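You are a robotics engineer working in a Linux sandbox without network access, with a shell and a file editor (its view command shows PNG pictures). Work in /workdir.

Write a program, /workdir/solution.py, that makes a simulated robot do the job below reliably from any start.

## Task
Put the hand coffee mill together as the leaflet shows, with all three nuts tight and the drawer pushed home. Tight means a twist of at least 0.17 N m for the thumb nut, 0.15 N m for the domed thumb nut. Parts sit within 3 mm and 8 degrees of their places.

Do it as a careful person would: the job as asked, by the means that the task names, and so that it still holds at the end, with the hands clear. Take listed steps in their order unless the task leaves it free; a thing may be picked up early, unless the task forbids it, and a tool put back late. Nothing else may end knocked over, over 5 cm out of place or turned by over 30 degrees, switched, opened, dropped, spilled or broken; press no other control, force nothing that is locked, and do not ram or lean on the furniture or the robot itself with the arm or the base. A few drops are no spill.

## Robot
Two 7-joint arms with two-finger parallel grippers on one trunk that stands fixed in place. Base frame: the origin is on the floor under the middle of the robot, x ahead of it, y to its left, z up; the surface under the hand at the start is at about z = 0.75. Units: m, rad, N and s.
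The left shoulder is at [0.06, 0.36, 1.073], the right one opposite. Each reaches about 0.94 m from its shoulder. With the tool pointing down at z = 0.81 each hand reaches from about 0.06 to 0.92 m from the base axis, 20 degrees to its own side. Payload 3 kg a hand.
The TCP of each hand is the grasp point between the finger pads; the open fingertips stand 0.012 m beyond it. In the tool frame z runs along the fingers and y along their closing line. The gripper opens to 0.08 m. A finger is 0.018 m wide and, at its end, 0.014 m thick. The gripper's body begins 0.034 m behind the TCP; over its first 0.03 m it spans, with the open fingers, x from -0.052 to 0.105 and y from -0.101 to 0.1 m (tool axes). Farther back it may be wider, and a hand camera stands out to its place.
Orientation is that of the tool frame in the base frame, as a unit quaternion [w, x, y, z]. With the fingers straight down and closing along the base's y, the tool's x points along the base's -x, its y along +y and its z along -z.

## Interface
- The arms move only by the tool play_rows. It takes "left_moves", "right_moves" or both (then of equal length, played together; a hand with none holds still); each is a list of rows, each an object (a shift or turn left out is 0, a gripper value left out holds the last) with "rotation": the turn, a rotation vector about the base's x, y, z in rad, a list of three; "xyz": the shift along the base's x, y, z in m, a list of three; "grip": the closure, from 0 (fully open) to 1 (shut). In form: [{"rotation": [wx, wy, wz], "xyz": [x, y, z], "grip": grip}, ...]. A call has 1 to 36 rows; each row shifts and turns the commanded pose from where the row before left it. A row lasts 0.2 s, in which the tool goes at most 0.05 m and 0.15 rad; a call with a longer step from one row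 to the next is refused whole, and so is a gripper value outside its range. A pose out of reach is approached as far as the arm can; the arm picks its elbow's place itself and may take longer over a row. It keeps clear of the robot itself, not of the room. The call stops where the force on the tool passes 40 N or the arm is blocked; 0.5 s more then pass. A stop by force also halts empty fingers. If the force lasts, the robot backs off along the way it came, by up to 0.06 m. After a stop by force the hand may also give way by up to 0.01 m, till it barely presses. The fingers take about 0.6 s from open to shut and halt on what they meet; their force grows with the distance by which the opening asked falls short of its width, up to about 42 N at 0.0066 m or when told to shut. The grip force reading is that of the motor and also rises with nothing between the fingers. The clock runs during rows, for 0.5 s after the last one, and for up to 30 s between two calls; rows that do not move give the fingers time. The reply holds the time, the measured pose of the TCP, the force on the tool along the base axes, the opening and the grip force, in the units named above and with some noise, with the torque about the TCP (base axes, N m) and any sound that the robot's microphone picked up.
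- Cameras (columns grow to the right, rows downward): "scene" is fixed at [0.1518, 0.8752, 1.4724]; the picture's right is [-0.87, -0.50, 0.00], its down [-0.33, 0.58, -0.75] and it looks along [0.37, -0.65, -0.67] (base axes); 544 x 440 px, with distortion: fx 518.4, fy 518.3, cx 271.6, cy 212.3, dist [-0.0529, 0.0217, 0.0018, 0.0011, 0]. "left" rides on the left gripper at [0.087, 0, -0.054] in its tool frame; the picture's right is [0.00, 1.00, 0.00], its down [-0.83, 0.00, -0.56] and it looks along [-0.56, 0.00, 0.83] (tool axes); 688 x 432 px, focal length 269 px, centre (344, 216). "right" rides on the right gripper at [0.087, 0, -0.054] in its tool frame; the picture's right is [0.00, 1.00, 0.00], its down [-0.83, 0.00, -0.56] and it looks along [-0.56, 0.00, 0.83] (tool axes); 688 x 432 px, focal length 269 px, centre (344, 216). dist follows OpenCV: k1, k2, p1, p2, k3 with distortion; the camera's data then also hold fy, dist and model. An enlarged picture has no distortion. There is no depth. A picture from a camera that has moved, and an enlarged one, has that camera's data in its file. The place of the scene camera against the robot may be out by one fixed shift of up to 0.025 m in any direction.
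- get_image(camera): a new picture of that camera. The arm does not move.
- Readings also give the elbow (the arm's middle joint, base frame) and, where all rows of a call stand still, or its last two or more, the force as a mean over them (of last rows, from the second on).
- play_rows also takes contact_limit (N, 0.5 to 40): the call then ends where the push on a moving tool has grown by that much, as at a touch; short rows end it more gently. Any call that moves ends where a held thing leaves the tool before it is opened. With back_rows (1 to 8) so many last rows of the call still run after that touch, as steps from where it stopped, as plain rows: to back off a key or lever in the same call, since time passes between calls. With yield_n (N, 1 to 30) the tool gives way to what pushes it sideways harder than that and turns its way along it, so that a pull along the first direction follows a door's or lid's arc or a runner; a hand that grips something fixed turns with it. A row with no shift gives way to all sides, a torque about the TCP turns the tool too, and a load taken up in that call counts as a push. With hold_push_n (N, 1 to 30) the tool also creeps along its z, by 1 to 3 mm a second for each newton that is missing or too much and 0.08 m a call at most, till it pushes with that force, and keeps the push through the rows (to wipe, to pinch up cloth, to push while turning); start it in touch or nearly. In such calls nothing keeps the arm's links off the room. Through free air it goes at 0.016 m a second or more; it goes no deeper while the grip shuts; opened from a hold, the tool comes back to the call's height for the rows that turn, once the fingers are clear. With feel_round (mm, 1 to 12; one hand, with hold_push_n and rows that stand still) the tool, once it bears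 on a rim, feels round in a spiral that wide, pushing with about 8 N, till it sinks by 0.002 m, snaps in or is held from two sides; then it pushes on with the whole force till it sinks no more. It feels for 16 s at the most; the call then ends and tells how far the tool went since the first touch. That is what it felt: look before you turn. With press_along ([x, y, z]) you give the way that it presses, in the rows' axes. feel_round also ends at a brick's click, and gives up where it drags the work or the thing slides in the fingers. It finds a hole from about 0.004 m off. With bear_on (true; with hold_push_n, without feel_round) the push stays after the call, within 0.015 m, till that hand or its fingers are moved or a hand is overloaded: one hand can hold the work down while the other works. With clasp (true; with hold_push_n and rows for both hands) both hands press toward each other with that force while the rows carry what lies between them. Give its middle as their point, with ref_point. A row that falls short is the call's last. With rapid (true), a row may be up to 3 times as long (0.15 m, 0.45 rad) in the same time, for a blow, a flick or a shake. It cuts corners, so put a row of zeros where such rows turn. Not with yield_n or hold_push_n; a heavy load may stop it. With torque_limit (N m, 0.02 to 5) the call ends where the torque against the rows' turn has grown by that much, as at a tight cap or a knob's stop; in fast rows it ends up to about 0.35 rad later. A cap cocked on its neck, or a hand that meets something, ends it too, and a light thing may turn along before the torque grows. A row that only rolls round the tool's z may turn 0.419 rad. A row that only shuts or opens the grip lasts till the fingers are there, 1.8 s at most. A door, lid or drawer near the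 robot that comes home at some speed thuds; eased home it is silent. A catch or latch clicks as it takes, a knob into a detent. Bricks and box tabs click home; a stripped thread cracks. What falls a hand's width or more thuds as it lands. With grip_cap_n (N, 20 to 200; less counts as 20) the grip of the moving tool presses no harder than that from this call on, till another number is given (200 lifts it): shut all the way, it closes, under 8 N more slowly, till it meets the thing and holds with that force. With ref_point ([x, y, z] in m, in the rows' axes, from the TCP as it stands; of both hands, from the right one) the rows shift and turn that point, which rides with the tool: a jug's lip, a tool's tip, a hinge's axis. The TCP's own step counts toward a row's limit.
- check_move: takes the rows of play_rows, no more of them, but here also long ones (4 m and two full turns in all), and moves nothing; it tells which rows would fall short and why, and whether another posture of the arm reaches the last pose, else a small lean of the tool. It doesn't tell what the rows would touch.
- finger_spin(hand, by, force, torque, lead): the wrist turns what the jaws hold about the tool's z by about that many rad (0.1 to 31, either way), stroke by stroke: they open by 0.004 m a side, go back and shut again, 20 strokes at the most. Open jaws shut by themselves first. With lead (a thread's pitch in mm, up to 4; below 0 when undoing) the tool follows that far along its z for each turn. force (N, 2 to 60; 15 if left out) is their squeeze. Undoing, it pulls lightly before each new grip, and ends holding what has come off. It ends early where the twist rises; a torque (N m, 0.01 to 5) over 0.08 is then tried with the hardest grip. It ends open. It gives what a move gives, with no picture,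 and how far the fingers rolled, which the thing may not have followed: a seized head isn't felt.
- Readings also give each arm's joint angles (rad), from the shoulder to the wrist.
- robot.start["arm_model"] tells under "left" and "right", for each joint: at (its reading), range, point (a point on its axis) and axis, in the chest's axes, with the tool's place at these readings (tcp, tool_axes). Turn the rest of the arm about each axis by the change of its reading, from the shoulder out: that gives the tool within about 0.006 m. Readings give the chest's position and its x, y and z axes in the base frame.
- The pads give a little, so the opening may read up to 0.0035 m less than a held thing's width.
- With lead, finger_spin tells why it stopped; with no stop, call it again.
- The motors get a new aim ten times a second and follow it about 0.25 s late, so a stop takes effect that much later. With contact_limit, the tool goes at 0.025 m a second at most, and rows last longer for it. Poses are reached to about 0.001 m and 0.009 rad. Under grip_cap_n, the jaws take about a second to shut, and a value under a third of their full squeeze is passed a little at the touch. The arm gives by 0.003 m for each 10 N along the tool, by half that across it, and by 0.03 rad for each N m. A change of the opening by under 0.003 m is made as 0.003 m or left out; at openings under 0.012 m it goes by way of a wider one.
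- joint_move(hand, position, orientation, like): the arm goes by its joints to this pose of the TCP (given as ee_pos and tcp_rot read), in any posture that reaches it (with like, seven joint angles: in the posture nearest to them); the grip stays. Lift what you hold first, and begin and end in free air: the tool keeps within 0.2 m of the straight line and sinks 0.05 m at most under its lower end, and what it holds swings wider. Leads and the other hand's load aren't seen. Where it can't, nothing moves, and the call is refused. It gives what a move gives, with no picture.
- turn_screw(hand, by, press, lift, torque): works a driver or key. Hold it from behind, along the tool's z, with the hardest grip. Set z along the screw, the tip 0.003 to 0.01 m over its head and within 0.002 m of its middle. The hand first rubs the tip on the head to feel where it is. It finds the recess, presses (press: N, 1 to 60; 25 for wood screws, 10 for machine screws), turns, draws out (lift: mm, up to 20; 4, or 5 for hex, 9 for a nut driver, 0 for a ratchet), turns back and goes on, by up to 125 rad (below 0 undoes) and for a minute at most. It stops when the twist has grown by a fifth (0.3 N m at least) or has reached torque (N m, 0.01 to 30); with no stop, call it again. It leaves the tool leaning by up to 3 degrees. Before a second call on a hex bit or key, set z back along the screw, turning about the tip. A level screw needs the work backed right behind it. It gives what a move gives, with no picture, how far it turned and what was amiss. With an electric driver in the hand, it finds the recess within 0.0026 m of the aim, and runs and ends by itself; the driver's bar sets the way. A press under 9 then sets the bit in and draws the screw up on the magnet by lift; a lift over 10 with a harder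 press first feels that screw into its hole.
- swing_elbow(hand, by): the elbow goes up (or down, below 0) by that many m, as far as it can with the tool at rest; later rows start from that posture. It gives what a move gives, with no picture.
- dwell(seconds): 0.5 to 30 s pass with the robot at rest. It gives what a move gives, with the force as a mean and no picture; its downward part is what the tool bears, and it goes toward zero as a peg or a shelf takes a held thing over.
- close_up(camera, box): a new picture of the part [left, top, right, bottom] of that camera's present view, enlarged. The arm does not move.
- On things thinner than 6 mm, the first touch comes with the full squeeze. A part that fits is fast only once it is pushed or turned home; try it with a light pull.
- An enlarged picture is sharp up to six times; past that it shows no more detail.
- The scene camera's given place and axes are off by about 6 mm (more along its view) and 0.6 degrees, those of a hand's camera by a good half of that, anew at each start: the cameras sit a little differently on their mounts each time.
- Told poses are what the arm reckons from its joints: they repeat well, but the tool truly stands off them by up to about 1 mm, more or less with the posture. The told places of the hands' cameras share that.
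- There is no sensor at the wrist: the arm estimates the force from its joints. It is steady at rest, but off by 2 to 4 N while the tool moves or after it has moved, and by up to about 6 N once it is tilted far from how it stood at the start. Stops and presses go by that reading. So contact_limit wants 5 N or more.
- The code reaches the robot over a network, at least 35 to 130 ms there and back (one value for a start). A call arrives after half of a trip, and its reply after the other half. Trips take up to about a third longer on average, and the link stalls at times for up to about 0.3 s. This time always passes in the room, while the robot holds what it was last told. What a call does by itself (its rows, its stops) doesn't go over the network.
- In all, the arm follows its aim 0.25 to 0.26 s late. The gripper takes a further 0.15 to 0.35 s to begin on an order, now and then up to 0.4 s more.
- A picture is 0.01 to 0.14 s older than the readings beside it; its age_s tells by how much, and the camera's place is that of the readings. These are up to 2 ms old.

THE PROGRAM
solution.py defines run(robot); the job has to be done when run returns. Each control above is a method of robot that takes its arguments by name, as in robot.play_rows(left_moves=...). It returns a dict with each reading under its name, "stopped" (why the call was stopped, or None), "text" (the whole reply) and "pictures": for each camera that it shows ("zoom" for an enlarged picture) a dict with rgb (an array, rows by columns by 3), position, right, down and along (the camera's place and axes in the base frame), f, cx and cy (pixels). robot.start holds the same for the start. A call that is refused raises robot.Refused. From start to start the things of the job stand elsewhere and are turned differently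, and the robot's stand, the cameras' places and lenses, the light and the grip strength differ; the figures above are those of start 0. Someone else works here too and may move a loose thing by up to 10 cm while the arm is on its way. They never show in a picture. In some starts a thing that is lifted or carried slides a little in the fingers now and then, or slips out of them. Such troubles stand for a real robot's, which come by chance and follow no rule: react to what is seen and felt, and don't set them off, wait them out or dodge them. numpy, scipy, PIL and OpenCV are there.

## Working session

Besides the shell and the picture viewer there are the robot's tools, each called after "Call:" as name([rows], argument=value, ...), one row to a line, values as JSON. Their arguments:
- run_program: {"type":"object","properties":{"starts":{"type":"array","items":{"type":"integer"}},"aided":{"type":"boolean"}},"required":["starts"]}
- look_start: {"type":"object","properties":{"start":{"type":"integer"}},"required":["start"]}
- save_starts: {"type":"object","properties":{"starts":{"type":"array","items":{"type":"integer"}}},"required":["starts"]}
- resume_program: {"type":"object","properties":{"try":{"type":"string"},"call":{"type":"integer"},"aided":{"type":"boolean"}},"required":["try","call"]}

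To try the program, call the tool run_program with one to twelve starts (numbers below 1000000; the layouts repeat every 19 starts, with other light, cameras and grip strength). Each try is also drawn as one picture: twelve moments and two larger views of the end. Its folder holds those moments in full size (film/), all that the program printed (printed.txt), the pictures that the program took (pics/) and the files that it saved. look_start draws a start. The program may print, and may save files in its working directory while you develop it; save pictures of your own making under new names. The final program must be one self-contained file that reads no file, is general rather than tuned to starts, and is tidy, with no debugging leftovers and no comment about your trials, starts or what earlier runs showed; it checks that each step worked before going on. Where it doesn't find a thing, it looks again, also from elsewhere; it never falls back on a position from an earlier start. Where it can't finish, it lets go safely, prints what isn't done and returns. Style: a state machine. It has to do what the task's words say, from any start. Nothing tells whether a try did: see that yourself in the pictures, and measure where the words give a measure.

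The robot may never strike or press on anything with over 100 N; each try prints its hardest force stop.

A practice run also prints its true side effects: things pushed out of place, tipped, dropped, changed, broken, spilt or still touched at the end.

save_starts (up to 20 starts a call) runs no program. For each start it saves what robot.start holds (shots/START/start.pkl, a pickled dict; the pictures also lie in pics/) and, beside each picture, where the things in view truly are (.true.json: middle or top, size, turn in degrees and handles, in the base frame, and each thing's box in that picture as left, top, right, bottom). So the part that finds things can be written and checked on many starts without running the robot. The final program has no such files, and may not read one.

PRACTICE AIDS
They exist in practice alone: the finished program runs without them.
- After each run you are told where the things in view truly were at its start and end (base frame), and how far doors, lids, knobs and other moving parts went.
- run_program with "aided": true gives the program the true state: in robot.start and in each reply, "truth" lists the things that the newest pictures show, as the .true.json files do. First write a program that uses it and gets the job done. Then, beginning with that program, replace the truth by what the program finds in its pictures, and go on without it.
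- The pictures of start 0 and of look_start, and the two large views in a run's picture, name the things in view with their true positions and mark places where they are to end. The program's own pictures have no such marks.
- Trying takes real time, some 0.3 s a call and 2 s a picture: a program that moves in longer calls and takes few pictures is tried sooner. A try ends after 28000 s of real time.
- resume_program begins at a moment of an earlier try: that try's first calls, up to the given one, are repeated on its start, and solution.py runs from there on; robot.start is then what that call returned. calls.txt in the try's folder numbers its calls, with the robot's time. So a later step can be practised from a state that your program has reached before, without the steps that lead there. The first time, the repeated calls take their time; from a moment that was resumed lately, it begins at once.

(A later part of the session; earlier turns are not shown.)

```bash
cd /workdir; cat dev/d_arm.py
```

```text
# --------------------------------------------------------------------------- the arms

DOWN = np.diag([-1.0, 1.0, -1.0])
CAMERA = pose((0.0866, 0, -0.0539), turn(-Y * 0.5975) @ turn(Z * math.pi / 2))
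SPAN = 0.08                 # the widest opening
TOUCH = 8                   # the push, in N, at which a guarded move stops

# The hand as boxes (lowest corner, highest corner) in the tool's axes, and the wrist behind it as a rod.
BODY = np.array([[(-22, -101, -60), (22, 101, -34)], [(-32, -104, -125), (32, 104, -60)],
                 [(-52, -25, -90), (-22, 25, -45)]]) * MM
CAMERA_BOXES = np.array([[(70, -16, -72), (106, 16, -35)], [(22, -8, -100), (70, 8, -62)]]) * MM
HULL = np.vstack([BODY, CAMERA_BOXES])
HULL_CORNERS = np.vstack([list(product(*box.T)) for box in HULL])
FINGER = np.array([[(-9.3, 0, -6.6), (9.3, 14.5, 12)], [(-10.5, 7, -16), (10.5, 21, -6.6)],
                   [(-10.8, 12, -34), (10.8, 28, -16)]]) * MM
WRIST = (-0.15 * Z, -0.23 * Z, 0.052)


class Dropped(Setback):
    """What the hand held has left it."""


class Blocked(Setback):
    """An arm was stopped on its way."""


def stance(position, heading, lean=0.0):
    """A tool pose with a level closing line. With heading 0 the camera is on the robot's side of the hand;
    a lean above 0 raises the camera."""
    return pose(position, turn(Z * heading) @ turn(Y * lean) @ DOWN)


def heading_of(tool):
    return math.atan2(-tool[0, 1], tool[1, 1])


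def tip_drop(lean):
    """How far the lowest corner of a finger lies under the TCP."""
    return (12 * math.cos(lean) + 8 * abs(math.sin(lean))) * MM


def finger_boxes(opening):
    finger = FINGER + Y * opening / 2
    return np.vstack([finger, np.sort(finger * (1, -1, 1), axis=1)])


def boxes_shape(boxes):
    shape = Shape(3.0)
    for box in boxes:
        shape.box(*box.T / MM, edges=False)
    return shape


def gap_to_boxes(points, boxes, enough=0.03):
    """The least distance from any of the points to any of the boxes, up to enough; below 0 inside one."""
    points = points[((points > boxes[:, 0].min(0) - enough) & (points < boxes[:, 1].max(0) + enough)).all(1)]
    for low, high in boxes:
        out = np.maximum(low - points, points - high)
        inmost = np.maximum(np.maximum(out[:, 0], out[:, 1]), out[:, 2])
        near = inmost < enough
        gaps = np.linalg.norm(np.maximum(out[near], 0), axis=1) + np.minimum(inmost[near], 0)
        enough = gaps.min(initial=enough)
    return enough


def gap_to_rod(points, a, b, radius):
    share = np.clip((points - a) @ (b - a) / ((b - a) @ (b - a)), 0, 1)
    return np.linalg.norm(points - a - np.outer(share, b - a), axis=1).min(initial=1.0) - radius


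def room(tool, opening, cloud, finger_weight=3):
    """How near the hand comes to the table and to a cloud; a gap at the fingers counts for more."""
    cloud = cloud[cloud[:, 2] > min(tool[2, 3], carry(tool, HULL_CORNERS)[:, 2].min()) - 0.045]
    cloud = carry(inverse(tool), cloud[((cloud - carry(tool, -0.1 * Z)) ** 2).sum(1) < 0.22 ** 2])
    return min(finger_weight * gap_to_boxes(cloud, finger_boxes(opening)), gap_to_boxes(cloud, HULL),
               gap_to_rod(cloud, *WRIST), carry(tool, HULL_CORNERS)[:, 2].min() - TABLE)


def between(start, end, swing=None, stride=0.04):
    """Poses along a straight way, the last of them its end; swing is the change of heading."""
    if swing is None:
        swing = wrap(heading_of(end) - heading_of(start))
    shift, rest = end[:3, 3] - start[:3, 3], turn_between(start, turn(-Z * swing) @ end[:3, :3])
    count = math.ceil(max(np.linalg.norm(shift) / stride, (abs(swing) + np.linalg.norm(rest)) / 0.135, 1))
    return [pose(start[:3, 3] + s * shift, turn(Z * s * swing) @ turn(s * rest) @ start[:3, :3])
            for s in np.arange(1, count + 1) / count]


class Arm:
    """One arm: its readings, its joints' geometry, its camera, and the calls that move it."""

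    def __init__(self, robot, side):
        self.robot, self.side = robot, side
        self.reading = robot.start
        model = robot.start["arm_model"][side]
        chest = pose(robot.start["chest position"], np.array(robot.start["chest axes"]).T)
        self.rest, self.limits = np.array(model["at"]), np.array(model["range"])
        self.pivots, self.axes = carry(chest, model["point"]), unit(np.array(model["axis"]) @ chest[:3, :3].T)
        self.handed = np.sign(self.axes[0, 2])      # the two arms are mirror images
        self.tool_at_rest = self.tool
        self.mount = np.eye(4)          # the camera's true pose in the axes of its told pose
        self.calibrated = False
        self.white = self.view(robot.start["pictures"][side]).white

    # ---- readings

    def read(self, name):
        return np.array(self.reading[f"{self.side}_{name}"])

    @property
    def tool(self):
        w, x, y, z = self.read("tcp_rot")
        return pose(self.read("ee_pos"), Rotation.from_quat([x, y, z, w]).as_matrix())

    @property
    def joints(self):
        return self.read("joint angles")

    @property
    def opening(self):
        return float(self.read("opening"))

    # ---- geometry

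    def links(self, joints):
        """The tool's pose, and each joint's place and axis, at these angles."""
        rotation, shift, pivots, axes = np.eye(3), np.zeros(3), [], []
        for pivot, axis, angle in zip(self.pivots, self.axes, joints - self.rest):
            pivots.append(rotation @ pivot + shift)
            axes.append(rotation @ axis)
            rotation = rotation @ turn(axis * angle)
            shift = pivots[-1] - rotation @ pivot
        return pose(shift, rotation) @ self.tool_at_rest, np.array(pivots), np.array(axes)

    def bearing(self, position):
        x, y, _ = position - self.pivots[0]
        return math.atan2(y, x)

    def slack(self, joints):
        """How far the joints are from their limits, and the elbow from being straight."""
        return min((joints - self.limits[:, 0]).min(), (self.limits[:, 1] - joints).min(), joints[3] - 0.5)

    def droop(self, joints):
        """By what angle the elbow has swung from its highest place round the line from shoulder to wrist."""
        shoulder, elbow, wrist = self.links(joints)[1][[0, 3, 4]]
        return math.acos(np.clip(unit(np.cross(wrist - shoulder, Z)) @ unit(np.cross(wrist - shoulder, elbow - shoulder)), -1, 1))

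    def _approach(self, target, joints, upright=0.0):
        """The joint angles one least step nearer to a tool pose, and how far off the tool was before it."""
        tool, pivots, axes = self.links(joints)
        error = np.r_[target[:3, 3] - tool[:3, 3], 0.3 * turn_between(tool, target)]
        jacobian = np.vstack([np.cross(axes, tool[:3, 3] - pivots).T, 0.3 * axes.T])
        wish = -upright * joints * (np.arange(7) == 2)
        step = wish + jacobian.T @ np.linalg.solve(jacobian @ jacobian.T + 1e-5 * np.eye(6), error - jacobian @ wish)
        return joints + step / max(1, np.abs(step).max() / 0.5), np.linalg.norm(error)

    def solve(self, target):
        """Joint angles for a tool pose, elbow up and well inside the limits; None if there are none."""
        wrist = carry(target, -0.207 * Z)
        if np.linalg.norm(wrist - self.pivots[0]) > 0.81:
            return None
        bearing, middle = self.bearing(wrist), self.limits[6].mean()
        joints = np.array([self.handed * bearing, 0.2, 0, 2.0, 0, 1.0, self.handed * (bearing - heading_of(target))])
        for count in range(16):
            joints, error = self._approach(target, joints, 0.5)
            if count > 2 and error < 0.5 * MM:
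                joints[6] = middle + wrap(joints[6] - middle)
                return joints if self.slack(joints) > 0.2 and abs(joints[2]) < 0.7 and abs(joints[4]) < 1.7 else None
        return None

    def track(self, poses):
        """The joint angles that the arm will take along these poses; None if it cannot follow them freely."""
        joints = self.joints
        track = [joints]
        least = min(0.06, self.slack(joints) - 0.02)
        for target in poses:
            for _ in range(7):
                joints, error = self._approach(target, joints)
                if error < 2 * MM:
                    break
            if error > 2 * MM or self.slack(joints) < least:
                return None
            track.append(joints)
        return track

    def forearm(self, joints):
        """The forearm as rods (one end, other end, radius); it meets the wrist from one side."""
        _, pivots, axes = self.links(joints)
        wrist, back, side = pivots[4], -self.handed * axes[4], self.handed * axes[5]
        return [(wrist, wrist + 0.08 * side, 0.052), (wrist + 0.085 * side, wrist + 0.06 * side + 0.2 * back, 0.042),
                (wrist + 0.23 * back, pivots[3], 0.066)]

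    def forearm_room(self, joints, cloud):
        cloud = cloud[cloud[:, 2] > TABLE + 0.04][::3]
        return min(min(gap_to_rod(cloud, a, b, radius), min(a[2], b[2]) - radius - TABLE - 0.04)
                   for a, b, radius in self.forearm(joints))

    def cloud(self, tool, joints, opening):
        """Points over the hand, the wrist and the forearm."""
        ball = unit(np.array([way for way in product((-2, -1, 0, 1, 2), repeat=3) if max(np.abs(way)) == 2]))
        rods = [(carry(tool, WRIST[0]), carry(tool, WRIST[1]), WRIST[2]), *self.forearm(joints)]
        balls = [centre + radius * ball for a, b, radius in rods for centre in np.linspace(a, b, 5)]
        return np.vstack([carry(tool, boxes_shape([*finger_boxes(opening), *HULL]).cloud), *balls])

    # ---- calls

    def call(self, name, **arguments):
        try:
            reply = getattr(self.robot, name)(**arguments)
        except self.robot.Refused as refusal:
            raise Setback(f"{name} was refused: {refusal}")
        if f"{self.side}_ee_pos" in reply:
            self.reading = reply
        if "left the tool" in (reply.get("stopped") or ""):
            raise Dropped("the part slipped out of the fingers")
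        return reply

    def play(self, rows, guard=None):
        """Plays rows. With a guard (N) a touch ends them quietly; otherwise any stop is a setback."""
        options = {"contact_limit": guard} if guard else {}
        for first in range(0, len(rows), 36):
            stopped = self.call("play_rows", **{f"{self.side}_moves": rows[first:first + 36]}, **options)["stopped"]
            if stopped and guard:
                return
            if stopped:
                raise Blocked(f"the {self.side} arm was stopped: {stopped}")

    def follow(self, poses, opening=None, guard=None):
        poses = [self.tool, *poses]
        rows = [{"xyz": (b[:3, 3] - a[:3, 3]).tolist(), "rotation": turn_between(a, b).tolist()}
                for a, b in zip(poses[:-1], poses[1:])]
        if opening is not None:
            rows = rows or [{}]
            rows[len(rows) // 3].update(self.grip_row(opening))
        self.play(rows, guard)

    def go(self, target):
        self.follow(between(self.tool, target, stride=0.02))

    def shift(self, shift):
        self.go(shifted(self.tool, shift))

    def settle(self, target):
        """Goes to a pose nearby and takes up what the arm falls short of it."""
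        for _ in range(3):
            if apart(self.tool, target) > 0.25 * MM or np.linalg.norm(turn_between(self.tool, target)) > 0.005:
                self.go(target)

    def feel(self, target, guard=TOUCH):
        """Goes slowly to a pose, or till it touches something; returns how far it fell short."""
        way = unit(target[:3, 3] - self.tool[:3, 3])
        self.follow(between(self.tool, target, stride=5 * MM), guard=guard)
        return (target[:3, 3] - self.tool[:3, 3]) @ way

    def swing_to(self, target, joints):
        x, y, z, w = Rotation.from_matrix(target[:3, :3]).as_quat().tolist()
        self.call("joint_move", hand=self.side, position=target[:3, 3].tolist(), orientation=[w, x, y, z],
                  like=joints.tolist())

    def raise_elbow(self):
        if self.droop(self.joints) > 0.35:
            self.call("swing_elbow", hand=self.side, by=0.3)

    def stroke_rows(self, sweep, width, opening):
        """Rows that grip a knurled head as hard as the fingers can, turn it clockwise, let go and turn back."""
        count = math.ceil(sweep / 0.38)
        there, back = ([{"rotation": [0, 0, way * sweep / count]}] * count for way in (-1, 1))
        return [self.grip_row(width - 7 * MM), *there, self.grip_row(opening), *back]

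    def withstands(self, torque):
        """Whether the knurled head between the fingers takes this twist without turning on."""
        reply = self.call("finger_spin", hand=self.side, by=0.7, force=60, torque=torque, lead=PITCH / MM)
        if reply["stopped"] and "torque asked" not in reply["stopped"]:
            raise Setback(f"the stroke was stopped: {reply['stopped']}")
        return bool(reply["stopped"]) and abs(reply["fingers rolled"]) < 0.3

    @staticmethod
    def grip_row(opening):
        return {"grip": float(np.clip(1 - opening / SPAN, 0, 1))}

    def grip(self, opening):
        self.play([self.grip_row(opening)])

    def look(self, points=None):
        """A picture of the hand's camera, enlarged round the points if there are any."""
        if points is None:
            picture = self.call("get_image", camera=self.side)["pictures"][self.side]
        else:
            lens = self.robot.start["pictures"][self.side]
            size = np.array(lens["rgb"].shape[1::-1])
            seen = carry(inverse(self.tool @ CAMERA @ self.mount), points)
            pixels = [lens["cx"], lens["cy"]] + lens["f"] * seen[:, :2] / np.maximum(seen[:, 2:], 0.01)
            pixels = np.clip(pixels, 0, size)
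            half = size / 2 * np.clip((np.ptp(pixels, axis=0) / size).max(), 1 / 6, 0.99)
            middle = np.clip((pixels.min(0) + pixels.max(0)) / 2, half, size - half)
            box = [int(round(edge)) for edge in (*(middle - half), *(middle + half))]
            picture = self.call("close_up", camera=self.side, box=box)["pictures"]["zoom"]
        return self.view(picture)

    def view(self, picture):
        view = View(picture, self.mount)
        view.screens = [(boxes_shape([*finger_boxes(self.opening), BODY[0]]), self.tool)]
        return view
```

```bash
cd /workdir; cat dev/f_plan.py
```

```text
# --------------------------------------------------------------------------- planning

LEANS = (0, 0.3, -0.3, 0.55, -0.5, 0.8)
HOVER = 45 * MM             # how far over a grasp the hand stops to look
RISE = 20 * MM              # how far it rises with a part that it has taken, or from one that it has let go
SKIM = 1.2 * MM             # how near the fingertips go to what a part lies on
LEAST_ROOM, AMPLE_ROOM = 3 * MM, 15 * MM
TO_TAKE, TO_LET_GO = 13 * MM, 9 * MM        # how much wider than a part the fingers open
SCREW_OPENING = 33 * MM
DRAWER_LANE = np.array([[(-48, -220, 5), (48, -64, 60)]]) * MM
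FAIR_SWEEP, LEAST_SWEEP = 0.85, 0.3         # of one stroke on a nut, rad
STAND_OFF = 0.1             # from how far the second hand comes in to stop the crank

# A hand's hold on a part: the tool's pose in the part's axes, and the width between the fingers.
Hold = namedtuple("Hold", "arm part grip width")
# A part's way from a hold to a goal, which is its entry on the mill or else a place on the table.
Move = namedtuple("Move", "hold goal fitting")


def lowest(shape, frame):
    return (shape.cloud @ frame[2, :3]).min() + frame[2, 3]


def grasps(part, frame, fitting):
    """The grips on a part that lies at a frame, as (cost, grip, width), the cheapest first."""
    found, floor = [], lowest(part.shape, frame) + SKIM
    for number, pinch in enumerate(part.pinches):
        if fitting and not pinch.fits:
            continue
        if pinch.closings is not None:
            closings = [frame[:3, :3] @ closing for closing in pinch.closings]
        elif abs(frame[2, 2]) > 0.95:
            closings = [frame[:3, :3] @ level(2 * math.pi * k / ROUND) for k in range(ROUND)]
        else:
            closings = [side * unit(np.cross(frame[:3, 2], Z)) for side in (-1, 1)]
        x, y, z = carry(frame, np.array(pinch.centre) * MM)
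        for closing, lean, deeper in product(closings, LEANS, (0, 4)):
            tip = z - (pinch.depth + deeper) * MM
            if abs(closing[2]) < 0.3 and not (deeper and (tip < floor - 2 * MM or frame[2, 2] > 0.95)):
                tool = stance((x, y, max(tip, floor) + tip_drop(lean)), math.atan2(-closing[0], closing[1]), lean)
                found.append(((12 * abs(lean) + 0.5 * number) * MM, inverse(frame) @ tool, pinch.width * MM))
    return sorted(found, key=lambda entry: entry[0])


def straddles(part, frame, tool, width):
    """Whether the open hand can come down over a part and close on nothing but the place meant."""
    cloud = carry(inverse(tool) @ frame, part.shape.cloud)
    return (gap_to_boxes(cloud, finger_boxes(width + 1.5 * MM), MM) > 0
            and gap_to_boxes(cloud, HULL, 4 * MM) > 2.5 * MM
            and all(gap_to_boxes(cloud - tool[2, :3] * rise, finger_boxes(min(width + TO_TAKE, SPAN)), MM) > 0.3 * MM
                    for rise in (0, 10 * MM, 25 * MM)))


def toppled(shape, rotation, axis):
    """How a shape that is let go in this orientation comes to lie, rolling about a level axis; None if in doubt."""
    angles = np.radians(np.arange(-120, 121, 2))
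    ups = np.array([rotation.T @ turn(-axis * angle) @ Z for angle in angles])
    heights = -((shape.cloud - shape.cloud.mean(0)) @ ups.T).min(0)
    ends = []
    for i in (len(angles) // 2 - 2, len(angles) // 2 + 2):
        while 0 < i < len(angles) - 1 and min(heights[i - 1], heights[i + 1]) < heights[i]:
            i += 1 if heights[i + 1] < heights[i - 1] else -1
        ends.append(angles[i])
    return turn(axis * ends[0]) @ rotation if abs(ends[0] - ends[1]) < 0.05 and abs(ends[0]) < 0.7 else None


def covered(points, cloud, margin):
    """Which points lie beside a cloud, seen from above, and not much higher than it."""
    near = cKDTree(cloud[:, :2]).query(points[:, :2], distance_upper_bound=margin)[0] < margin
    return near & (points[:, 2] < cloud[:, 2].max() + 0.06)


def longest_run(flags):
    """The start and the length of the longest run of true flags round a circle."""
    best = (0, 0)
    for start in range(len(flags)):
        length = next((k for k in range(len(flags)) if not flags[(start + k) % len(flags)]), len(flags))
        best = max(best, (length, start))
    return best[::-1]


class Bench:
    """What is known of the table top, and the ways that the arms can take over it."""

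    def __init__(self, left, right):
        self.left, self.right = self.arms = left, right
        self.parts = mill_parts()
        self.case, self.spindle, self.ring, self.hopper, *self.nuts, self.collar, self.crank, self.dome, self.drawer = \
            self.parts
        self.bottles = []
        self.fixed = np.zeros((0, 3))       # everything on the table that is no part of the mill
        self.cruise = 0                     # the least height of a way, raised when a hand has met something unseen

    def bulk(self, part, frame):
        """A cloud over a part. Under the mounted crank it reaches down, as no hand can get past it to go there."""
        cloud = carry(frame, part.shape.cloud)
        drops = (0.04, 0.08) if part is self.crank and frame[2, 3] > TABLE + 0.14 else ()
        return np.vstack([cloud, *(cloud[::3] - Z * drop for drop in drops)])

    def cloud(self, *without):
        there = (part for part in self.parts if part.frame is not None and part not in without)
        return np.vstack([self.fixed, *(self.bulk(part, part.frame) for part in there)])

    def seen(self):
        return [part for part in self.parts + self.bottles if part.known]

    def loose(self):
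        return [part for part in self.parts if part.known and not part.mounted and part is not self.case]

    def raise_skyline(self, points):
        """Takes those points of a relief for fixed things that lie on no known part."""
        for part in self.seen():
            points = points[~covered(points, part.cloud, 20 * MM)]
        bottles = (carry(bottle.frame, bottle.shape.cloud * (1.2, 1.2, 1.03)) for bottle in self.bottles)
        self.fixed = np.vstack([skyline(points), *bottles])

    def note(self, part, frame):
        """Takes note of where a part lies; what was taken for a fixed thing there is that part."""
        if part is self.case:
            self.place_case(frame)
        part.frame, part.known = frame, True
        self.fixed = self.fixed[~covered(self.fixed, part.cloud, 12 * MM)]

    def place_case(self, frame):
        for part in self.parts:
            if part.mounted:
                part.frame = frame @ inverse(self.case.frame) @ part.frame
        self.case.frame = frame

    def entries(self, part):
        """The poses, all alike, in which a part can enter the mill."""
        first, count = self.case.frame @ part.entry, part.symmetry
        if part is self.crank:
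            first, count = pose(first[:3, 3], yaw=yaw_of(self.spindle.frame)), 4
        return [first @ pose(yaw=2 * math.pi * k / count) for k in range(count)]

    def way(self, part):
        return self.case.frame[:3, :3] @ part.way

    # ---- taking and placing

    @staticmethod
    def ease(arm, tools, opening, cloud):
        """A score for the room and the reach of an arm along these tool poses; None if it lacks either."""
        gap = room(tools[0], opening, cloud)
        if gap < LEAST_ROOM:
            return None
        slack = 0.6
        for tool in tools:
            joints = arm.solve(tool)
            if joints is None or arm.forearm_room(joints, cloud) < AMPLE_ROOM:
                return None
            slack = min(slack, arm.slack(joints))
        lane = (tool for a, b in zip(tools, tools[1:]) for tool in between(a, b, stride=0.016))
        if any(room(tool, opening, cloud) < LEAST_ROOM for tool in lane):
            return None
        return min(gap, AMPLE_ROOM) + 10 * MM * slack

    def taking(self, hold, frame, cloud):
        tool = frame @ hold.grip
        tried = any(apart(tool, other) < 5 * MM and np.allclose(tool, other, atol=0.2) for other in hold.part.spoilt)
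        if tried or not straddles(hold.part, frame, tool, hold.width):
            return None
        return self.ease(hold.arm, [tool, shifted(tool, Z * HOVER)], min(hold.width + TO_TAKE, SPAN), cloud)

    def landing(self, hold, cloud, scores):
        """The best entry for a held part, with its score; scores keeps what was worked out before."""
        back, best = self.way(hold.part) * hold.part.gates[0] * MM, (None, None)
        for entry in self.entries(hold.part):
            tool = entry @ hold.grip
            key = (hold.arm.side, *np.round(tool[:3] * [30, 30, 30, 1000]).astype(int).flat)
            if key not in scores:
                tools = [shifted(tool, way) for way in (0 * Z, Z * RISE, back, back + Z * 0.03)]
                scores[key] = self.ease(hold.arm, tools, hold.width + TO_LET_GO, cloud)
            if scores[key] is not None and (best[0] is None or scores[key] > best[0]):
                best = scores[key], entry
        return best

    def direct(self, arm, part, frame, scores, any_will_do=False):
        """The best move that takes a part from a frame straight onto the mill, if there is one."""
        cloud, best = self.cloud(part), (-math.inf, None)
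        for cost, grip, width in grasps(part, frame, True):
            if 2 * (AMPLE_ROOM + 6 * MM) - cost <= best[0] or (any_will_do and best[1]):
                break
            hold = Hold(arm, part, grip, width)
            there, entry = self.landing(hold, cloud, scores)
            here = None if there is None else self.taking(hold, frame, cloud)
            if here is not None:
                swing = abs(wrap(heading_of(entry @ grip) - heading_of(frame @ grip)))
                best = max(best, (here + there - cost - 0.3 * MM * swing, Move(hold, entry, True)), key=lambda e: e[0])
        return best[1]

    def free_spots(self, near, cloud):
        """A few places on the table, well apart, with much room about them and not far from a point."""
        grid = np.array(list(product(np.arange(0.38, 0.72, 0.02), np.arange(-0.1, 0.66, 0.02))))
        gaps = cKDTree(cloud[:, :2]).query(grid)[0]
        spots = []
        for i in np.argsort(0.12 * np.linalg.norm(grid - near[:2], axis=1) - np.minimum(gaps, 0.16)):
            if len(spots) < 4 and all(np.linalg.norm(grid[i] - spot) > 0.09 for spot in spots):
                spots.append(grid[i])
        return spots

    @staticmethod
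    def lay_down(hold):
        """The lean at which a held part is best put on the table, and how it then comes to lie at heading 0."""
        shape, up, best = hold.part.shape, hold.grip[2, :3], (math.inf, None, None)
        for lean in (math.atan2(up[0], -up[2]), *np.arange(-0.45, 0.96, 0.07)):
            tool = stance((0, 0, 0), 0, lean)
            frame = tool @ inverse(hold.grip)
            floor = lowest(shape, frame)
            clear = carry(tool, HULL_CORNERS)[:, 2].min() - floor > 4 * MM and -tip_drop(lean) - floor > -1.5 * MM
            lying = toppled(shape, frame[:3, :3], Y) if clear and abs(lean) < 1.1 else None
            if lying is not None:
                tilt = math.acos(np.clip(abs(lying[2, 2]) if hold.part.reversible else lying[2, 2], -1, 1))
                cost = tilt + 0.4 * np.linalg.norm(turn_between(frame, lying))
                best = min(best, (cost, lean, lying), key=lambda entry: entry[0])
        return best

    def set_downs(self, hold, spots, cloud, heading):
        """Places on the table for a held part, as (its pose when let go, its pose at rest)."""
        _, lean, lying = self.lay_down(hold)
        shape = hold.part.shape
        for spot, swing in product(spots if lean is not None else (), sorted(np.arange(-6, 6) * math.pi / 6, key=abs)):
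            poses = []
            for frame in (stance((0, 0, 0), 0, lean) @ inverse(hold.grip), pose(rotation=lying)):
                frame = pose(yaw=heading + swing) @ frame
                poses.append(shifted(frame, [*spot - hold.part.middle(frame)[:2], TABLE - lowest(shape, frame)]))
            tool = poses[0] @ hold.grip
            if (gap_to_boxes(carry(inverse(poses[0]), cloud), shape.bounds[None]) > AMPLE_ROOM
                    and self.ease(hold.arm, [tool, shifted(tool, Z * HOVER)], hold.width + TO_LET_GO, cloud)):
                yield poses

    def staged(self, arm, part, frame, scores):
        """A move that puts a part on the table more upright, or else where it can be taken straight to the mill."""
        cloud, options = self.cloud(part), []
        for cost, grip, width in grasps(part, frame, False):
            hold = Hold(arm, part, grip, width)
            ease = self.taking(hold, frame, cloud)
            if ease is not None:
                options.append((cost - ease + 0.05 * self.lay_down(hold)[0], hold))
        spots = self.free_spots(part.middle(frame), cloud)
        for _, hold in sorted(options, key=lambda entry: entry[0])[:6]:
            for goal, lying in islice(self.set_downs(hold, spots, cloud, heading_of(frame @ hold.grip)), 16):
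                if (tilt_of(lying) < tilt_of(frame) - 0.5
                        or any(self.direct(other, part, lying, scores, True) for other in self.arms)):
                    return Move(hold, goal, False)
        return None

    def aside(self, part, *spared):
        """A move that takes a loose part to a free place, away from the spared clouds too."""
        cloud = self.cloud(part)
        spots = self.free_spots(part.middle(), np.vstack([self.cloud(), *spared]))
        for arm, (_, grip, width) in product(self.arms, grasps(part, part.frame, False)):
            hold = Hold(arm, part, grip, width)
            if self.taking(hold, part.frame, cloud):
                for goal, _ in self.set_downs(hold, spots, np.vstack([cloud, *spared]), heading_of(part.frame @ grip)):
                    return Move(hold, goal, False)
        return None

    def built(self, part):
        """A cloud over the fixed things and over the mill as it will stand when a part's turn comes."""
        frame, earlier = self.case.frame, self.parts[1:self.parts.index(part)]
        near = self.fixed[np.linalg.norm(self.fixed - frame[:3, 3], axis=1) < 0.7]
        places = [(one, frame @ one.entry) for one in earlier]
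        if part is self.dome:
            places += [(self.crank, frame @ self.crank.entry @ pose(yaw=k * math.pi / 4)) for k in range(1, 8)]
        return np.vstack([near, self.case.cloud, *(self.bulk(*place) for place in places)])

    def barred(self, part, stage):
        """Whether the mill, built up to a stage, keeps both hands from a part where it lies."""
        def free(cloud):
            return any(self.taking(Hold(arm, part, grip, width), part.frame, cloud) for arm in self.arms
                       for _, grip, width in grasps(part, part.frame, False))

        return apart(part.frame, self.case.frame) < 0.3 and not free(self.built(stage)) and free(self.fixed)

    def moves(self, part):
        """Moves that bring a part nearer to its place, the better kinds first; None for a kind that has none."""
        loose, scores = [other for other in self.loose() if other is not part], {}
        if part in (self.spindle, self.hopper):
            yield from (self.aside(other) for other in loose if self.barred(other, other))
        for kind, arm in product((self.direct, self.staged), self.arms):
            yield kind(arm, part, part.frame, scores)
        for other in sorted(loose, key=lambda other: np.linalg.norm(other.middle() - part.middle())):
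            if min(np.linalg.norm(other.middle() - one.middle()) for one in (part, self.case)) < 0.2:
                yield self.aside(other)

    # ---- screwing and pushing

    @staticmethod
    def screw_tool(part, position, heading):
        pinch = part.pinches[0]
        return stance(position + Z * ((pinch.centre[2] - pinch.depth) * MM + tip_drop(0)), heading)

    def window(self, part, cloud, need=6 * MM):
        """The heading at which a stroke on a nut begins, and how far it can go from there."""
        home = carry(self.case.frame @ part.entry, -Z * part.rest_of_way * MM)
        step, flags = 2 * math.pi / 42, []
        for k in range(42):
            tool = self.screw_tool(part, home, -k * step)
            joints = self.left.solve(tool) if room(tool, SCREW_OPENING, cloud) > need else None
            flags.append(joints is not None and self.left.forearm_room(joints, cloud) > 0.7 * need)
        start, length = longest_run(flags)
        sweep = min((length - 1) * step, 1.8)
        return -(start + (length - 1) / 2) * step + sweep / 2, sweep

    def brakes(self, cloud, least=FAIR_SWEEP):
        """Poses in which the right hand's shut fingers stand in the way of the crank's knob, each with its side
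        of the mill and the domed nut's window beside that hand."""
        centre = carry(self.case.frame, Z * 0.168)
        towards = self.right.bearing(centre) + math.pi
        for aside, lean in product((0, 0.3, -0.3, 0.6, -0.6, 0.9, -0.9, 1.2), (-1.0, -1.2, -0.8)):
            side = towards + aside
            tool = stance(centre + 0.085 * level(side) + Z * tip_drop(lean), side + math.pi, lean)
            if self.ease(self.right, [tool, tool @ pose(-Z * STAND_OFF)], 0, cloud):
                other = self.right.cloud(tool, self.right.solve(tool), 0)
                other = other[other[:, 2] > centre[2] + 0.02]
                start, sweep = self.window(self.dome, np.vstack([cloud, other]), 22 * MM)
                if sweep > least:
                    yield tool, side, start, sweep

    def pusher(self, cloud):
        """An arm, and the pose in which its shut fingers touch the knob of the drawer when that is home."""
        knob = self.case.frame @ self.drawer.entry @ seat(0, self.drawer.rest_of_way - 26.8, 19.5)
        back = self.way(self.drawer) * (self.drawer.rest_of_way + 12) * MM
        for arm, lean in product((self.left, self.right), (-0.45, 0.85)):
            tool = stance((0, 0, 0), -math.copysign(math.pi / 2, lean), lean)
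            tool = knob @ shifted(tool, -carry(tool, (math.copysign(9.3, lean) * MM, 0, 12 * MM)))
            if self.ease(arm, [tool, shifted(tool, back), shifted(tool, back + Z * HOVER)], 0, cloud):
                return arm, tool
        return None

    # ---- the case's place

    def can_land(self, part):
        """Whether some hold on the upright part would bring it onto the mill when its turn comes."""
        cloud, upright, scores = self.built(part), pose(Z * TABLE), {}
        return any(self.landing(Hold(arm, part, grip, width), cloud, scores)[0] for arm in self.arms
                   for _, grip, width in grasps(part, upright, True) if straddles(part, upright, upright @ grip, width))

    def workable(self, frame, *leaving):
        """Whether every later step has room and is within reach with the case at this frame, once some parts are
        leaving its way."""
        if gap_to_boxes(carry(inverse(frame), self.fixed), DRAWER_LANE) < 8 * MM:
            return False
        before, self.case.frame = self.case.frame, frame
        answer = (all(self.window(nut, self.built(nut))[1] > FAIR_SWEEP for nut in self.nuts)
                  and self.pusher(self.built(self.drawer)) and any(self.brakes(self.built(self.crank)))
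                  and all(self.can_land(part) for part in (self.drawer, self.ring, self.hopper))
                  and not any(self.barred(part, self.spindle) for part in self.loose() if part not in leaving))
        self.case.frame = before
        return bool(answer)

    def shunts(self):
        """Places to which the bare case can go without passing over a fixed thing, each with the loose parts that
        lie in its way; the least troublesome first."""
        start, loose = self.case.frame, self.loose()
        outline = self.case.shape.cloud[self.case.shape.cloud[:, 2] == 0]
        outline = outline[np.abs(outline).max(1) > 0.07][::2]
        clouds = [self.fixed, *(part.cloud for part in loose)]
        owners = np.repeat(np.arange(len(clouds) + 1), [*map(len, clouds), 1])
        tree, found = cKDTree(np.vstack(clouds)[:, :2]), []
        for x, y, swing in product(*start[:2, 3, None] + np.arange(-0.3, 0.31, 0.03), np.radians(range(-180, 180, 15))):
            if x > 0.38 and 0 < y < 0.5:
                goal = pose((x, y, TABLE), yaw=yaw_of(start) + swing)
                cost = apart(start, goal) + 0.06 * abs(swing)
                swept = np.vstack([carry(frame, outline) for frame in between(start, goal, swing, 0.015)])[:, :2]
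                met = {*owners[tree.query(swept, distance_upper_bound=8 * MM)[1]],
                       *owners[tree.query(swept[-len(outline):], distance_upper_bound=22 * MM)[1]]}
                if 0 not in met:
                    in_way = [part for i, part in enumerate(loose) if i + 1 in met]
                    found.append((cost + 0.15 * len(in_way), goal, in_way))
        return [entry[1:] for entry in sorted(found, key=lambda entry: entry[0])]

    def relocation(self):
        """The next move that serves to bring the bare case to a workable place."""
        case, cloud = self.case, self.cloud(self.case)
        holds = [Hold(self.left, case, grip, width) for _, grip, width in grasps(case, case.frame, False)]
        holds = list(islice((hold for hold in holds if self.taking(hold, case.frame, cloud)), 8))
        for goal, in_way in self.shunts():
            if not all(self.workable(shifted(goal, 0.008 * way), *in_way) for way in (0 * X, X, Y, -Y)):
                continue
            for hold in holds:
                tool = goal @ hold.grip
                if self.ease(self.left, [tool, shifted(tool, Z * HOVER)], hold.width + TO_LET_GO, cloud):
                    lane = (carry(frame, case.shape.cloud) for frame in between(case.frame, goal))
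                    move = self.aside(in_way[0], *lane) if in_way else Move(hold, goal, False)
                    if move:
                        return move
                    break
        return None

    # ---- ways through the air

    def viewpoints(self, arm, target, radius, heading, leans):
        """Tool poses near a heading whose camera has the ball of this radius round a target in plain sight."""
        cloud = self.cloud()
        around = cloud[np.linalg.norm(cloud - target, axis=1) > radius + 0.02]
        for aside, lean in product(sorted(np.arange(-8, 8) * math.pi / 8, key=abs), leans):
            tool = stance((0, 0, 0), heading + aside, lean)
            tool = shifted(tool, target - carry(tool @ CAMERA, Z * (0.15 + 1.2 * radius)))
            if (gap_to_rod(around, target, (tool @ CAMERA)[:3, 3], 0.01) > 0
                    and room(tool, SPAN, cloud, 1) > 22 * MM and self.ease(arm, [tool], SPAN, cloud)):
                yield tool

    def path(self, start, goal, swing, opening, cloud, hold):
        """Poses that lead a hand over everything to a goal; a load is kept low."""
        def clear(tool):
            if room(tool, opening, cloud, 1) < (AMPLE_ROOM if hold else 22 * MM):
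                return False
            if hold is None:
                return tool[2, 3] > TABLE + 0.035
            frame, shape = tool @ inverse(hold.grip), hold.part.shape
            return (lowest(shape, frame) > TABLE + 12 * MM
                    and gap_to_boxes(carry(inverse(frame), cloud), shape.bounds[None]) > 12 * MM)

        poses = [start, *between(start, goal, swing, 0.03)]
        heights = [max(min(start[2, 3], goal[2, 3]) if hold else tool[2, 3], self.cruise) for tool in poses]
        for i, tool in enumerate(poses):
            while heights[i] < TABLE + 0.5 and not clear(shifted(tool, Z * (heights[i] - tool[2, 3]))):
                heights[i] += 0.008
        heights = np.array([max(heights[max(i - 1, 0):i + 2]) for i in range(len(poses))])
        heights[[0, -1]] = np.maximum(heights[[0, -1]], (start[2, 3], goal[2, 3]))
        heights = np.minimum(np.maximum.accumulate(heights), np.maximum.accumulate(heights[::-1])[::-1])
        way = [start]
        for tool in (*(shifted(tool, Z * (z - tool[2, 3])) for tool, z in zip(poses, heights)), goal):
            if not np.allclose(tool, way[-1], atol=1e-5):
                way += between(way[-1], tool, stride=0.045 if len(way) > 1 else 0.02)
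        return way[1:]

    def route(self, arm, goal, opening, cloud, hold):
        """A path that the arm can follow in a good posture, turning either way round; None if there is none."""
        short = wrap(heading_of(goal) - heading_of(arm.tool))
        for swing in (short, short - math.copysign(2 * math.pi, short)):
            if arm.track(between(arm.tool, goal, swing)):
                way = self.path(arm.tool, goal, swing, opening, cloud, hold)
                track = arm.track(way)
                if (track and arm.droop(track[-1]) < 0.7 and abs(track[-1][2]) < 1.1
                        and all(arm.forearm_room(joints, cloud) > 0 for joints in track[::2])):
                    return way
        return None
```

```bash
cd /workdir; cat dev/g_crew.py
```

```text
# --------------------------------------------------------------------------- getting about and looking

PARKING = {"left": stance((0.35, 0.55, 1.15), 0), "right": stance((0.35, -0.45, 1.15), 0)}
# Where the left camera looks down on the table from: its place, and the hand's heading and lean.
STATIONS = [*(((0.5, y, 1.2), 0, 0.46) for y in (0.55, 0.27, 0)),
            *(((0.75, y, 1.2), 0.9 * y - 3.1, 0.6) for y in (0, 0.28, 0.56))]
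TABLE_TOP = np.array([[0.2, -0.3], [1.0, 0.85]])

# How far a pose may be out along and about the base's axes, by what is known of it.
LYING = (0.005, 0.005, 0.001, 0.003, 0.003, 0.08)
ANYHOW = (0.003, 0.003, 0.003, 0.04, 0.04, 0.04)
ON_AXIS = (0.0004, 0.0004, 0.003, 0.01, 0.01, 0.04)
MOUNT = (0.004, 0.004, 0.004, 0.006, 0.006, 0.006)
DISTINCT = 0.24                 # see distinctness
GLIMPSED, SEEN = 0.3, 0.45      # the share of its edges by which a part counts as found from afar, and close by


class NoWay(Setback):
    """An arm cannot get to where it was to go."""


def upright(frame):
    return pose((*frame[:2, 3], TABLE), yaw=yaw_of(frame))


def distinctness(shape, views, frame):
    """How much better the views bear out a shape at a frame than just beside it; one view alone counts for less."""
    beside = [support(laid([shape], views, shifted(frame, 5 * MM * level(angle)))) for angle in (0.4, 2.5, 4.6)]
    showing = sum(view.shows(carry(frame, shape.points[::9])).mean() > 0.3 for view in views)
    return (support(laid([shape], views, frame)) - np.mean(beside)) * min(showing / 2, 1)


def tint_factor(part, views, frame, white):
    """How well the colour at a frame suits a part, from 0 to 1, in the view where it does so best."""
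    if part.tint is None:
        return 1
    tints = [tint for tint in (view.tint(part.shape, frame, white) for view in views) if tint is not None]
    return max((math.exp(-(np.linalg.norm(tint - part.tint) / 0.45) ** 4) for tint in tints), default=0)


class Crew:
    """The two arms at the bench: how they get about, and how they find and measure the parts."""

    def __init__(self, robot):
        self.bench = Bench(Arm(robot, "left"), Arm(robot, "right"))
        self.hold = None
        self.opening, self.square, self.ears = opening_shape(), square_shape(), ears_shape()

    def other(self, arm):
        return self.bench.right if arm is self.bench.left else self.bench.left

    # ---- getting about

    def travel(self, arm, goal, opening=None):
        """Takes an arm over everything to a goal; if it cannot simply follow, it changes its posture high up."""
        hold = self.hold if self.hold and self.hold.arm is arm else None
        other = self.other(arm)
        cloud = np.vstack([self.bench.cloud(hold and hold.part), other.cloud(other.tool, other.joints, other.opening)])

        def aloft(tool):
            out = (tool[:3, 3] - arm.pivots[0]) * (1, 1, 0)
            return pose(arm.pivots[0] + unit(out) * np.clip(np.linalg.norm(out), 0.42, 0.55) + Z * 0.04, tool[:3, :3])

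        width = max(arm.opening, opening or 0)
        way = self.bench.route(arm, goal, width, cloud, hold)
        joints = arm.solve(aloft(goal)) if way is None else None
        if joints is not None:
            arm.follow(self.bench.path(arm.tool, aloft(arm.tool), 0, width, cloud, hold))
            if arm.tool[2, 3] > TABLE + 0.33:
                arm.swing_to(aloft(goal), joints)
                way = self.bench.route(arm, goal, width, cloud, hold)
        if way is None:
            raise NoWay(f"the {arm.side} arm finds no way")
        try:
            arm.follow(way, opening)
        except Blocked:
            self.bench.cruise = min(max(self.bench.cruise, arm.tool[2, 3]) + 0.05, TABLE + 0.35)
            raise
        arm.raise_elbow()
        if apart(arm.tool, goal) > 8 * MM:
            raise NoWay(f"the {arm.side} arm fell short")

    def park(self, arm):
        if apart(arm.tool, PARKING[arm.side]) > 0.02:
            self.travel(arm, PARKING[arm.side])

    def call_in(self, arm):
        """Makes an arm ready for close work."""
        self.park(self.other(arm))
        if not arm.calibrated:
            self.calibrate(arm, self.circle_case(arm), [self.bench.case.frame])

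    # ---- pictures

    def screened(self, view):
        view.screens[1:] = [(part.shape, part.frame) for part in self.bench.seen()]
        return view

    def look(self, arm, part=None, margin=9 * MM):
        """A view from where the hand is, enlarged round a part if one is given."""
        if self.hold:
            self.hold.part.frame = self.hold.arm.tool @ inverse(self.hold.grip)
        return self.screened(arm.look(part and part.corners(margin)))

    def look_from(self, arm, tools, part=None):
        """A view from the first of these tool poses that the arm gets to; None if there is none."""
        for tool in islice(tools, 3):
            with suppress(NoWay):
                self.travel(arm, tool, SPAN)
                return self.look(arm, part, 15 * MM)
        return None

    def tour(self, steps):
        """For each station, the views from these steps beside it."""
        arm, groups = self.bench.left, []
        self.park(self.bench.right)
        for place, heading, lean in STATIONS:
            tool = stance((0, 0, 0), heading, lean)
            tool = shifted(tool, place - (tool @ CAMERA)[:3, 3])
            groups.append([self.look_from(arm, [shifted(tool, step)]) for step in steps])
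        return [group for group in groups if all(group)]

    # ---- the case

    def circle_case(self, arm):
        """Close views of the case from each side that the arm can reach."""
        case, views = self.bench.case, []
        bearing = arm.bearing(case.frame[:3, 3])
        asides = sorted(wrap(yaw_of(case.frame) - bearing + k * math.pi / 2 - 0.7 * arm.handed) for k in range(4))
        for aside in asides[::int(arm.handed)]:
            heading = bearing + aside + 0.7 * arm.handed
            tools = self.bench.viewpoints(arm, carry(case.frame, Z * 0.07), 0.11, heading, (-0.3, 0, 0.3))
            views.append(self.look_from(arm, tools, case))
        return [view for view in views if view]

    def calibrate(self, arm, views, guesses, reach=0.012):
        """Works out together how a camera sits on its hand and where the case stands, near one of some guesses."""
        case = self.bench.case

        def fit(guess):
            def place(numbers):
                frame, mount = nudged(guess, numbers[:6]), nudged(arm.mount, numbers[6:])
                return [(view, case.shape, inverse(view.told @ mount) @ frame) for view in views]

            numbers, met = adjust(place, np.zeros(12), (0.01, 0.01, 0.0005, 0.001, 0.001, 0.05, *MOUNT), reach)
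            return met, nudged(guess, numbers[:6]), nudged(arm.mount, numbers[6:])

        fits = [fit(upright(guess)) for guess in guesses if len(views) > 1]
        met, frame, mount = max(fits, key=lambda entry: entry[0], default=(0, None, None))
        if met < SEEN:
            case.known = False
            raise Setback("the case is not to be seen")
        arm.mount, arm.calibrated = mount, True
        self.bench.note(case, frame)
        for view in views:
            view.camera = view.told @ mount

    def orient_case(self, views):
        """Of the bare case's four sides, finds the one with the drawer's opening."""
        case = self.bench.case
        if self.bench.spindle.mounted:
            return
        frames = [case.frame @ pose(yaw=k * math.pi / 2) for k in range(4)]
        tops = [support(laid([case.shape], views, frame)) for frame in frames[:2]]
        fronts = frames[int(np.argmax(tops))::2]
        self.bench.note(case, max(fronts, key=lambda frame: (matches(laid([self.opening], views, frame)) - 0.3).sum()))

    def sight_case(self, arm):
        """Measures the case afresh from where the hand is."""
        case = self.bench.case
        view = self.look(arm, case)
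        guess = shifted(upright(case.frame), Z * np.clip(case.frame[2, 3] - TABLE, -1.5 * MM, 1.5 * MM))
        for reach in (3 * MM, 12 * MM):
            frame, met = locate([case.shape, self.opening], [view], guess, LYING, reach)
            if met > SEEN:
                self.bench.place_case(frame)
                return
        case.known = False
        raise Setback("the case is not where it was seen")

    def sight_square(self, arm):
        """Measures where the spindle's upper end stands, and how its square is turned."""
        spindle = self.bench.spindle
        guess = pose(carry(self.bench.case.frame @ spindle.entry, Z * SQUARE * MM), yaw=yaw_of(spindle.frame))
        view = self.screened(arm.look(guess[:3, 3] + 0.018 * np.vstack([np.eye(3), -np.eye(3)])))
        view.screens = [screen for screen in view.screens if screen[0] is not spindle.shape]
        fits = [locate([self.square], [view], guess @ pose(yaw=yaw), (0.002, 0.002, 0.0003, 0, 0, 0.3), 4 * MM)
                for yaw in np.radians((0, 22, 45, 67))]
        frame, met = max(fits, key=lambda fit: fit[1])
        spindle.frame = (frame if met > GLIMPSED else guess) @ pose(-Z * SQUARE * MM)

    # ---- the other parts

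    def fit(self, part, views, guess, leeway, reach):
        """Locates a part. The lugs alone show how the ring burr is turned, so they are looked for all round."""
        frame, met = locate([part.shape], views, guess, leeway, reach)
        if part is self.bench.ring:
            turns = [frame @ pose(yaw=k * math.pi / 144) for k in range(-3, 141)]
            scores = [(matches(laid([self.ears], views, one), 0.3 * MM) - 0.3).sum() for one in turns]
            if max(scores) > max(*scores[:7], 0) + 10:
                return locate([part.shape], views, turns[np.argmax(scores)], leeway, reach)
        return frame, met

    def sight(self, arm, part, leeway, reaches=(4 * MM, 10 * MM)):
        """Measures a part afresh from where the hand is."""
        view = self.look(arm, part)
        for reach in reaches:
            frame, met = self.fit(part, [view], part.frame, np.array(leeway) * reach / reaches[0], reach)
            if met > SEEN:
                part.frame = frame
                return True
        return False

    def gauge(self):
        """Measures how the held part sits between the fingers."""
        arm, part = self.hold.arm, self.hold.part
        if not self.sight(arm, part, ANYHOW):
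            raise Setback(f"the {part.name} does not sit in the fingers as it should")
        self.hold = self.hold._replace(grip=inverse(part.frame) @ arm.tool)

    def spot(self, part, views, places, most=8):
        """Where views from afar may show a part, as (score, frame), the likeliest first.

        Each place is a way of lying, the height of a surface and an area on it.
        """
        def rated(score, frame, seen_in):
            return score * tint_factor(part, seen_in, frame, self.bench.left.white), frame

        def free(frame):
            solid = carry(frame, part.shape.cloud[::7])
            taller = self.bench.fixed[self.bench.fixed[:, 2] > solid[:, 2].max() + 0.06]
            return ((taken.query(solid[solid[:, 2] > solid[:, 2].min() + 3 * MM])[0] < 3 * MM).mean() < 0.04
                    and (np.linalg.norm((taller - part.middle(frame))[:, :2], axis=1) > 8 * MM).all())

        taken = cKDTree(np.vstack([np.zeros((1, 3)), *(one.cloud for one in self.bench.seen())]))
        found = [rated(*entry, [view]) for view in map(self.screened, views) for place in places
                 for entry in scan(view, *place)]
        frames = []
        for _, frame in sorted(found, key=lambda entry: -entry[0]):
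            if free(frame) and not any(apart(frame, one) < 8 * MM and np.allclose(frame, one, atol=0.3) for one in frames):
                frames.append(frame)
            if len(frames) == most:
                break
        fits = [locate([part.shape], views, frame, LYING, 6 * MM)[0] for frame in frames]
        return sorted((rated(distinctness(part.shape, views, frame), frame, views) for frame in fits),
                      key=lambda entry: -entry[0])

    def examine(self, part, frame):
        """Looks closely, from two sides, whether a part lies at a frame, and takes note of it if so."""
        target, radius = part.middle(frame), np.ptp(part.shape.bounds, axis=0).max() / 2
        part.frame = frame
        for arm in self.bench.arms:
            headings = arm.bearing(target) + np.array([0.7, -0.9]) * -arm.handed
            stands = [list(islice(self.bench.viewpoints(arm, target, radius, one, (0, 0.3)), 2)) for one in headings]
            if all(stands):
                self.call_in(arm)
                views = [view for view in (self.look_from(arm, tools, part) for tools in stands) if view]
                frame, met = self.fit(part, views, frame, (0.006, 0.006, 0.002, 0.05, 0.05, 0.2), 8 * MM)
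                if met * tint_factor(part, views, frame, arm.white) > SEEN:
                    self.bench.note(part, frame)
                break
        return part.known

    def confirm(self, part, spots):
        return any(self.examine(part, frame) for score, frame in spots[:3] if score > DISTINCT / 2)

    def search(self, part, views, area):
        """Looks for a part in these views, lying in any way on the table or on the case."""
        case = self.bench.case
        places = [(rest, TABLE, area) for rest in part.rests]
        if np.ptp(part.shape.bounds, axis=0).max() < 0.13:
            places += [(rest, TABLE + LID * MM, case.frame[:2, 3] + [[-0.096], [0.096]]) for rest in part.rests]
        return self.confirm(part, self.spot(part, views, places, 14))

    def search_near(self, part):
        """Looks for a part round the place where it was last."""
        arm, last = self.bench.left, np.array([*part.middle()[:2], TABLE])
        self.call_in(arm)
        views = []
        for aside, lean in ((0.6, 0.45), (-2.4, 0.6)):
            tool = stance((0, 0, 0), arm.bearing(last) + aside, lean)
            tools = (shifted(tool, last + Z * 0.36 - back * level(arm.bearing(last)) - (tool @ CAMERA)[:3, 3])
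                     for back in np.arange(0, 0.3, 0.04))
            views.append(self.look_from(arm, (one for one in tools if self.bench.ease(arm, [one], SPAN, self.bench.cloud()))))
        return self.search(part, [view for view in views if view], last[:2] + [[-0.216], [0.216]])

    def find_case(self, far):
        """Finds the case in views from the stations, then measures it, and the camera, with close ones."""
        arm, case = self.bench.left, self.bench.case
        mill = [part for part in self.bench.parts if part.mounted]
        for part in mill:
            part.known = False
        spots = self.spot(case, far, [(case.rests[0], TABLE, TABLE_TOP)], 5)
        for part in mill:
            part.known = True
        if not arm.calibrated:
            self.calibrate(arm, far, [frame for _, frame in spots[:4]])
        elif spots and spots[0][0] > DISTINCT / 2:
            frame, yaw = spots[0][1], yaw_of(case.frame)
            self.bench.note(case, pose(frame[:3, 3], yaw=yaw + wrap(yaw_of(frame) - yaw, math.pi / 2)))
        self.orient_case(far)
        views = [*map(self.screened, far), *self.circle_case(arm)]
        self.calibrate(arm, views, [case.frame], 6 * MM)
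        self.orient_case(views)

    def find_bottles(self, views):
        """Their smooth sides show poorly in a relief, so they are looked for by their shape."""
        bottle, found = Part("bottle", bottle_shape(), 4, None, []), self.bench.bottles
        found.clear()
        for score, frame in self.spot(bottle, views, [(bottle.rests[0], TABLE, TABLE_TOP)], 14):
            if score > DISTINCT / 2 and all(apart(frame, other.frame) > 0.045 for other in found):
                found.append(replace(bottle, shape=bottle_shape(), frame=frame, known=True))

    def survey(self):
        """Finds the parts, the largest first, and the relief of everything else on the table."""
        bench, groups = self.bench, self.tour((0 * X, -0.07 * X, 0.07 * Y))
        firsts = [group[0] for group in groups]
        self.find_case(firsts)
        self.find_bottles(firsts)
        for view in (view for group in groups for view in group):
            view.camera = view.told @ bench.left.mount
        points = np.vstack([relief(group) for group in groups])
        bench.raise_skyline(points)
        for part in (bench.drawer, bench.hopper, bench.crank, bench.ring, bench.spindle, bench.collar, *bench.nuts,
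                     bench.dome):
            spots = self.spot(part, firsts, [(part.rests[0], TABLE, TABLE_TOP)])
            if spots and spots[0][0] > DISTINCT:
                bench.note(part, spots[0][1])
            elif not self.confirm(part, spots):
                part.frame = None
        bench.raise_skyline(points)
```

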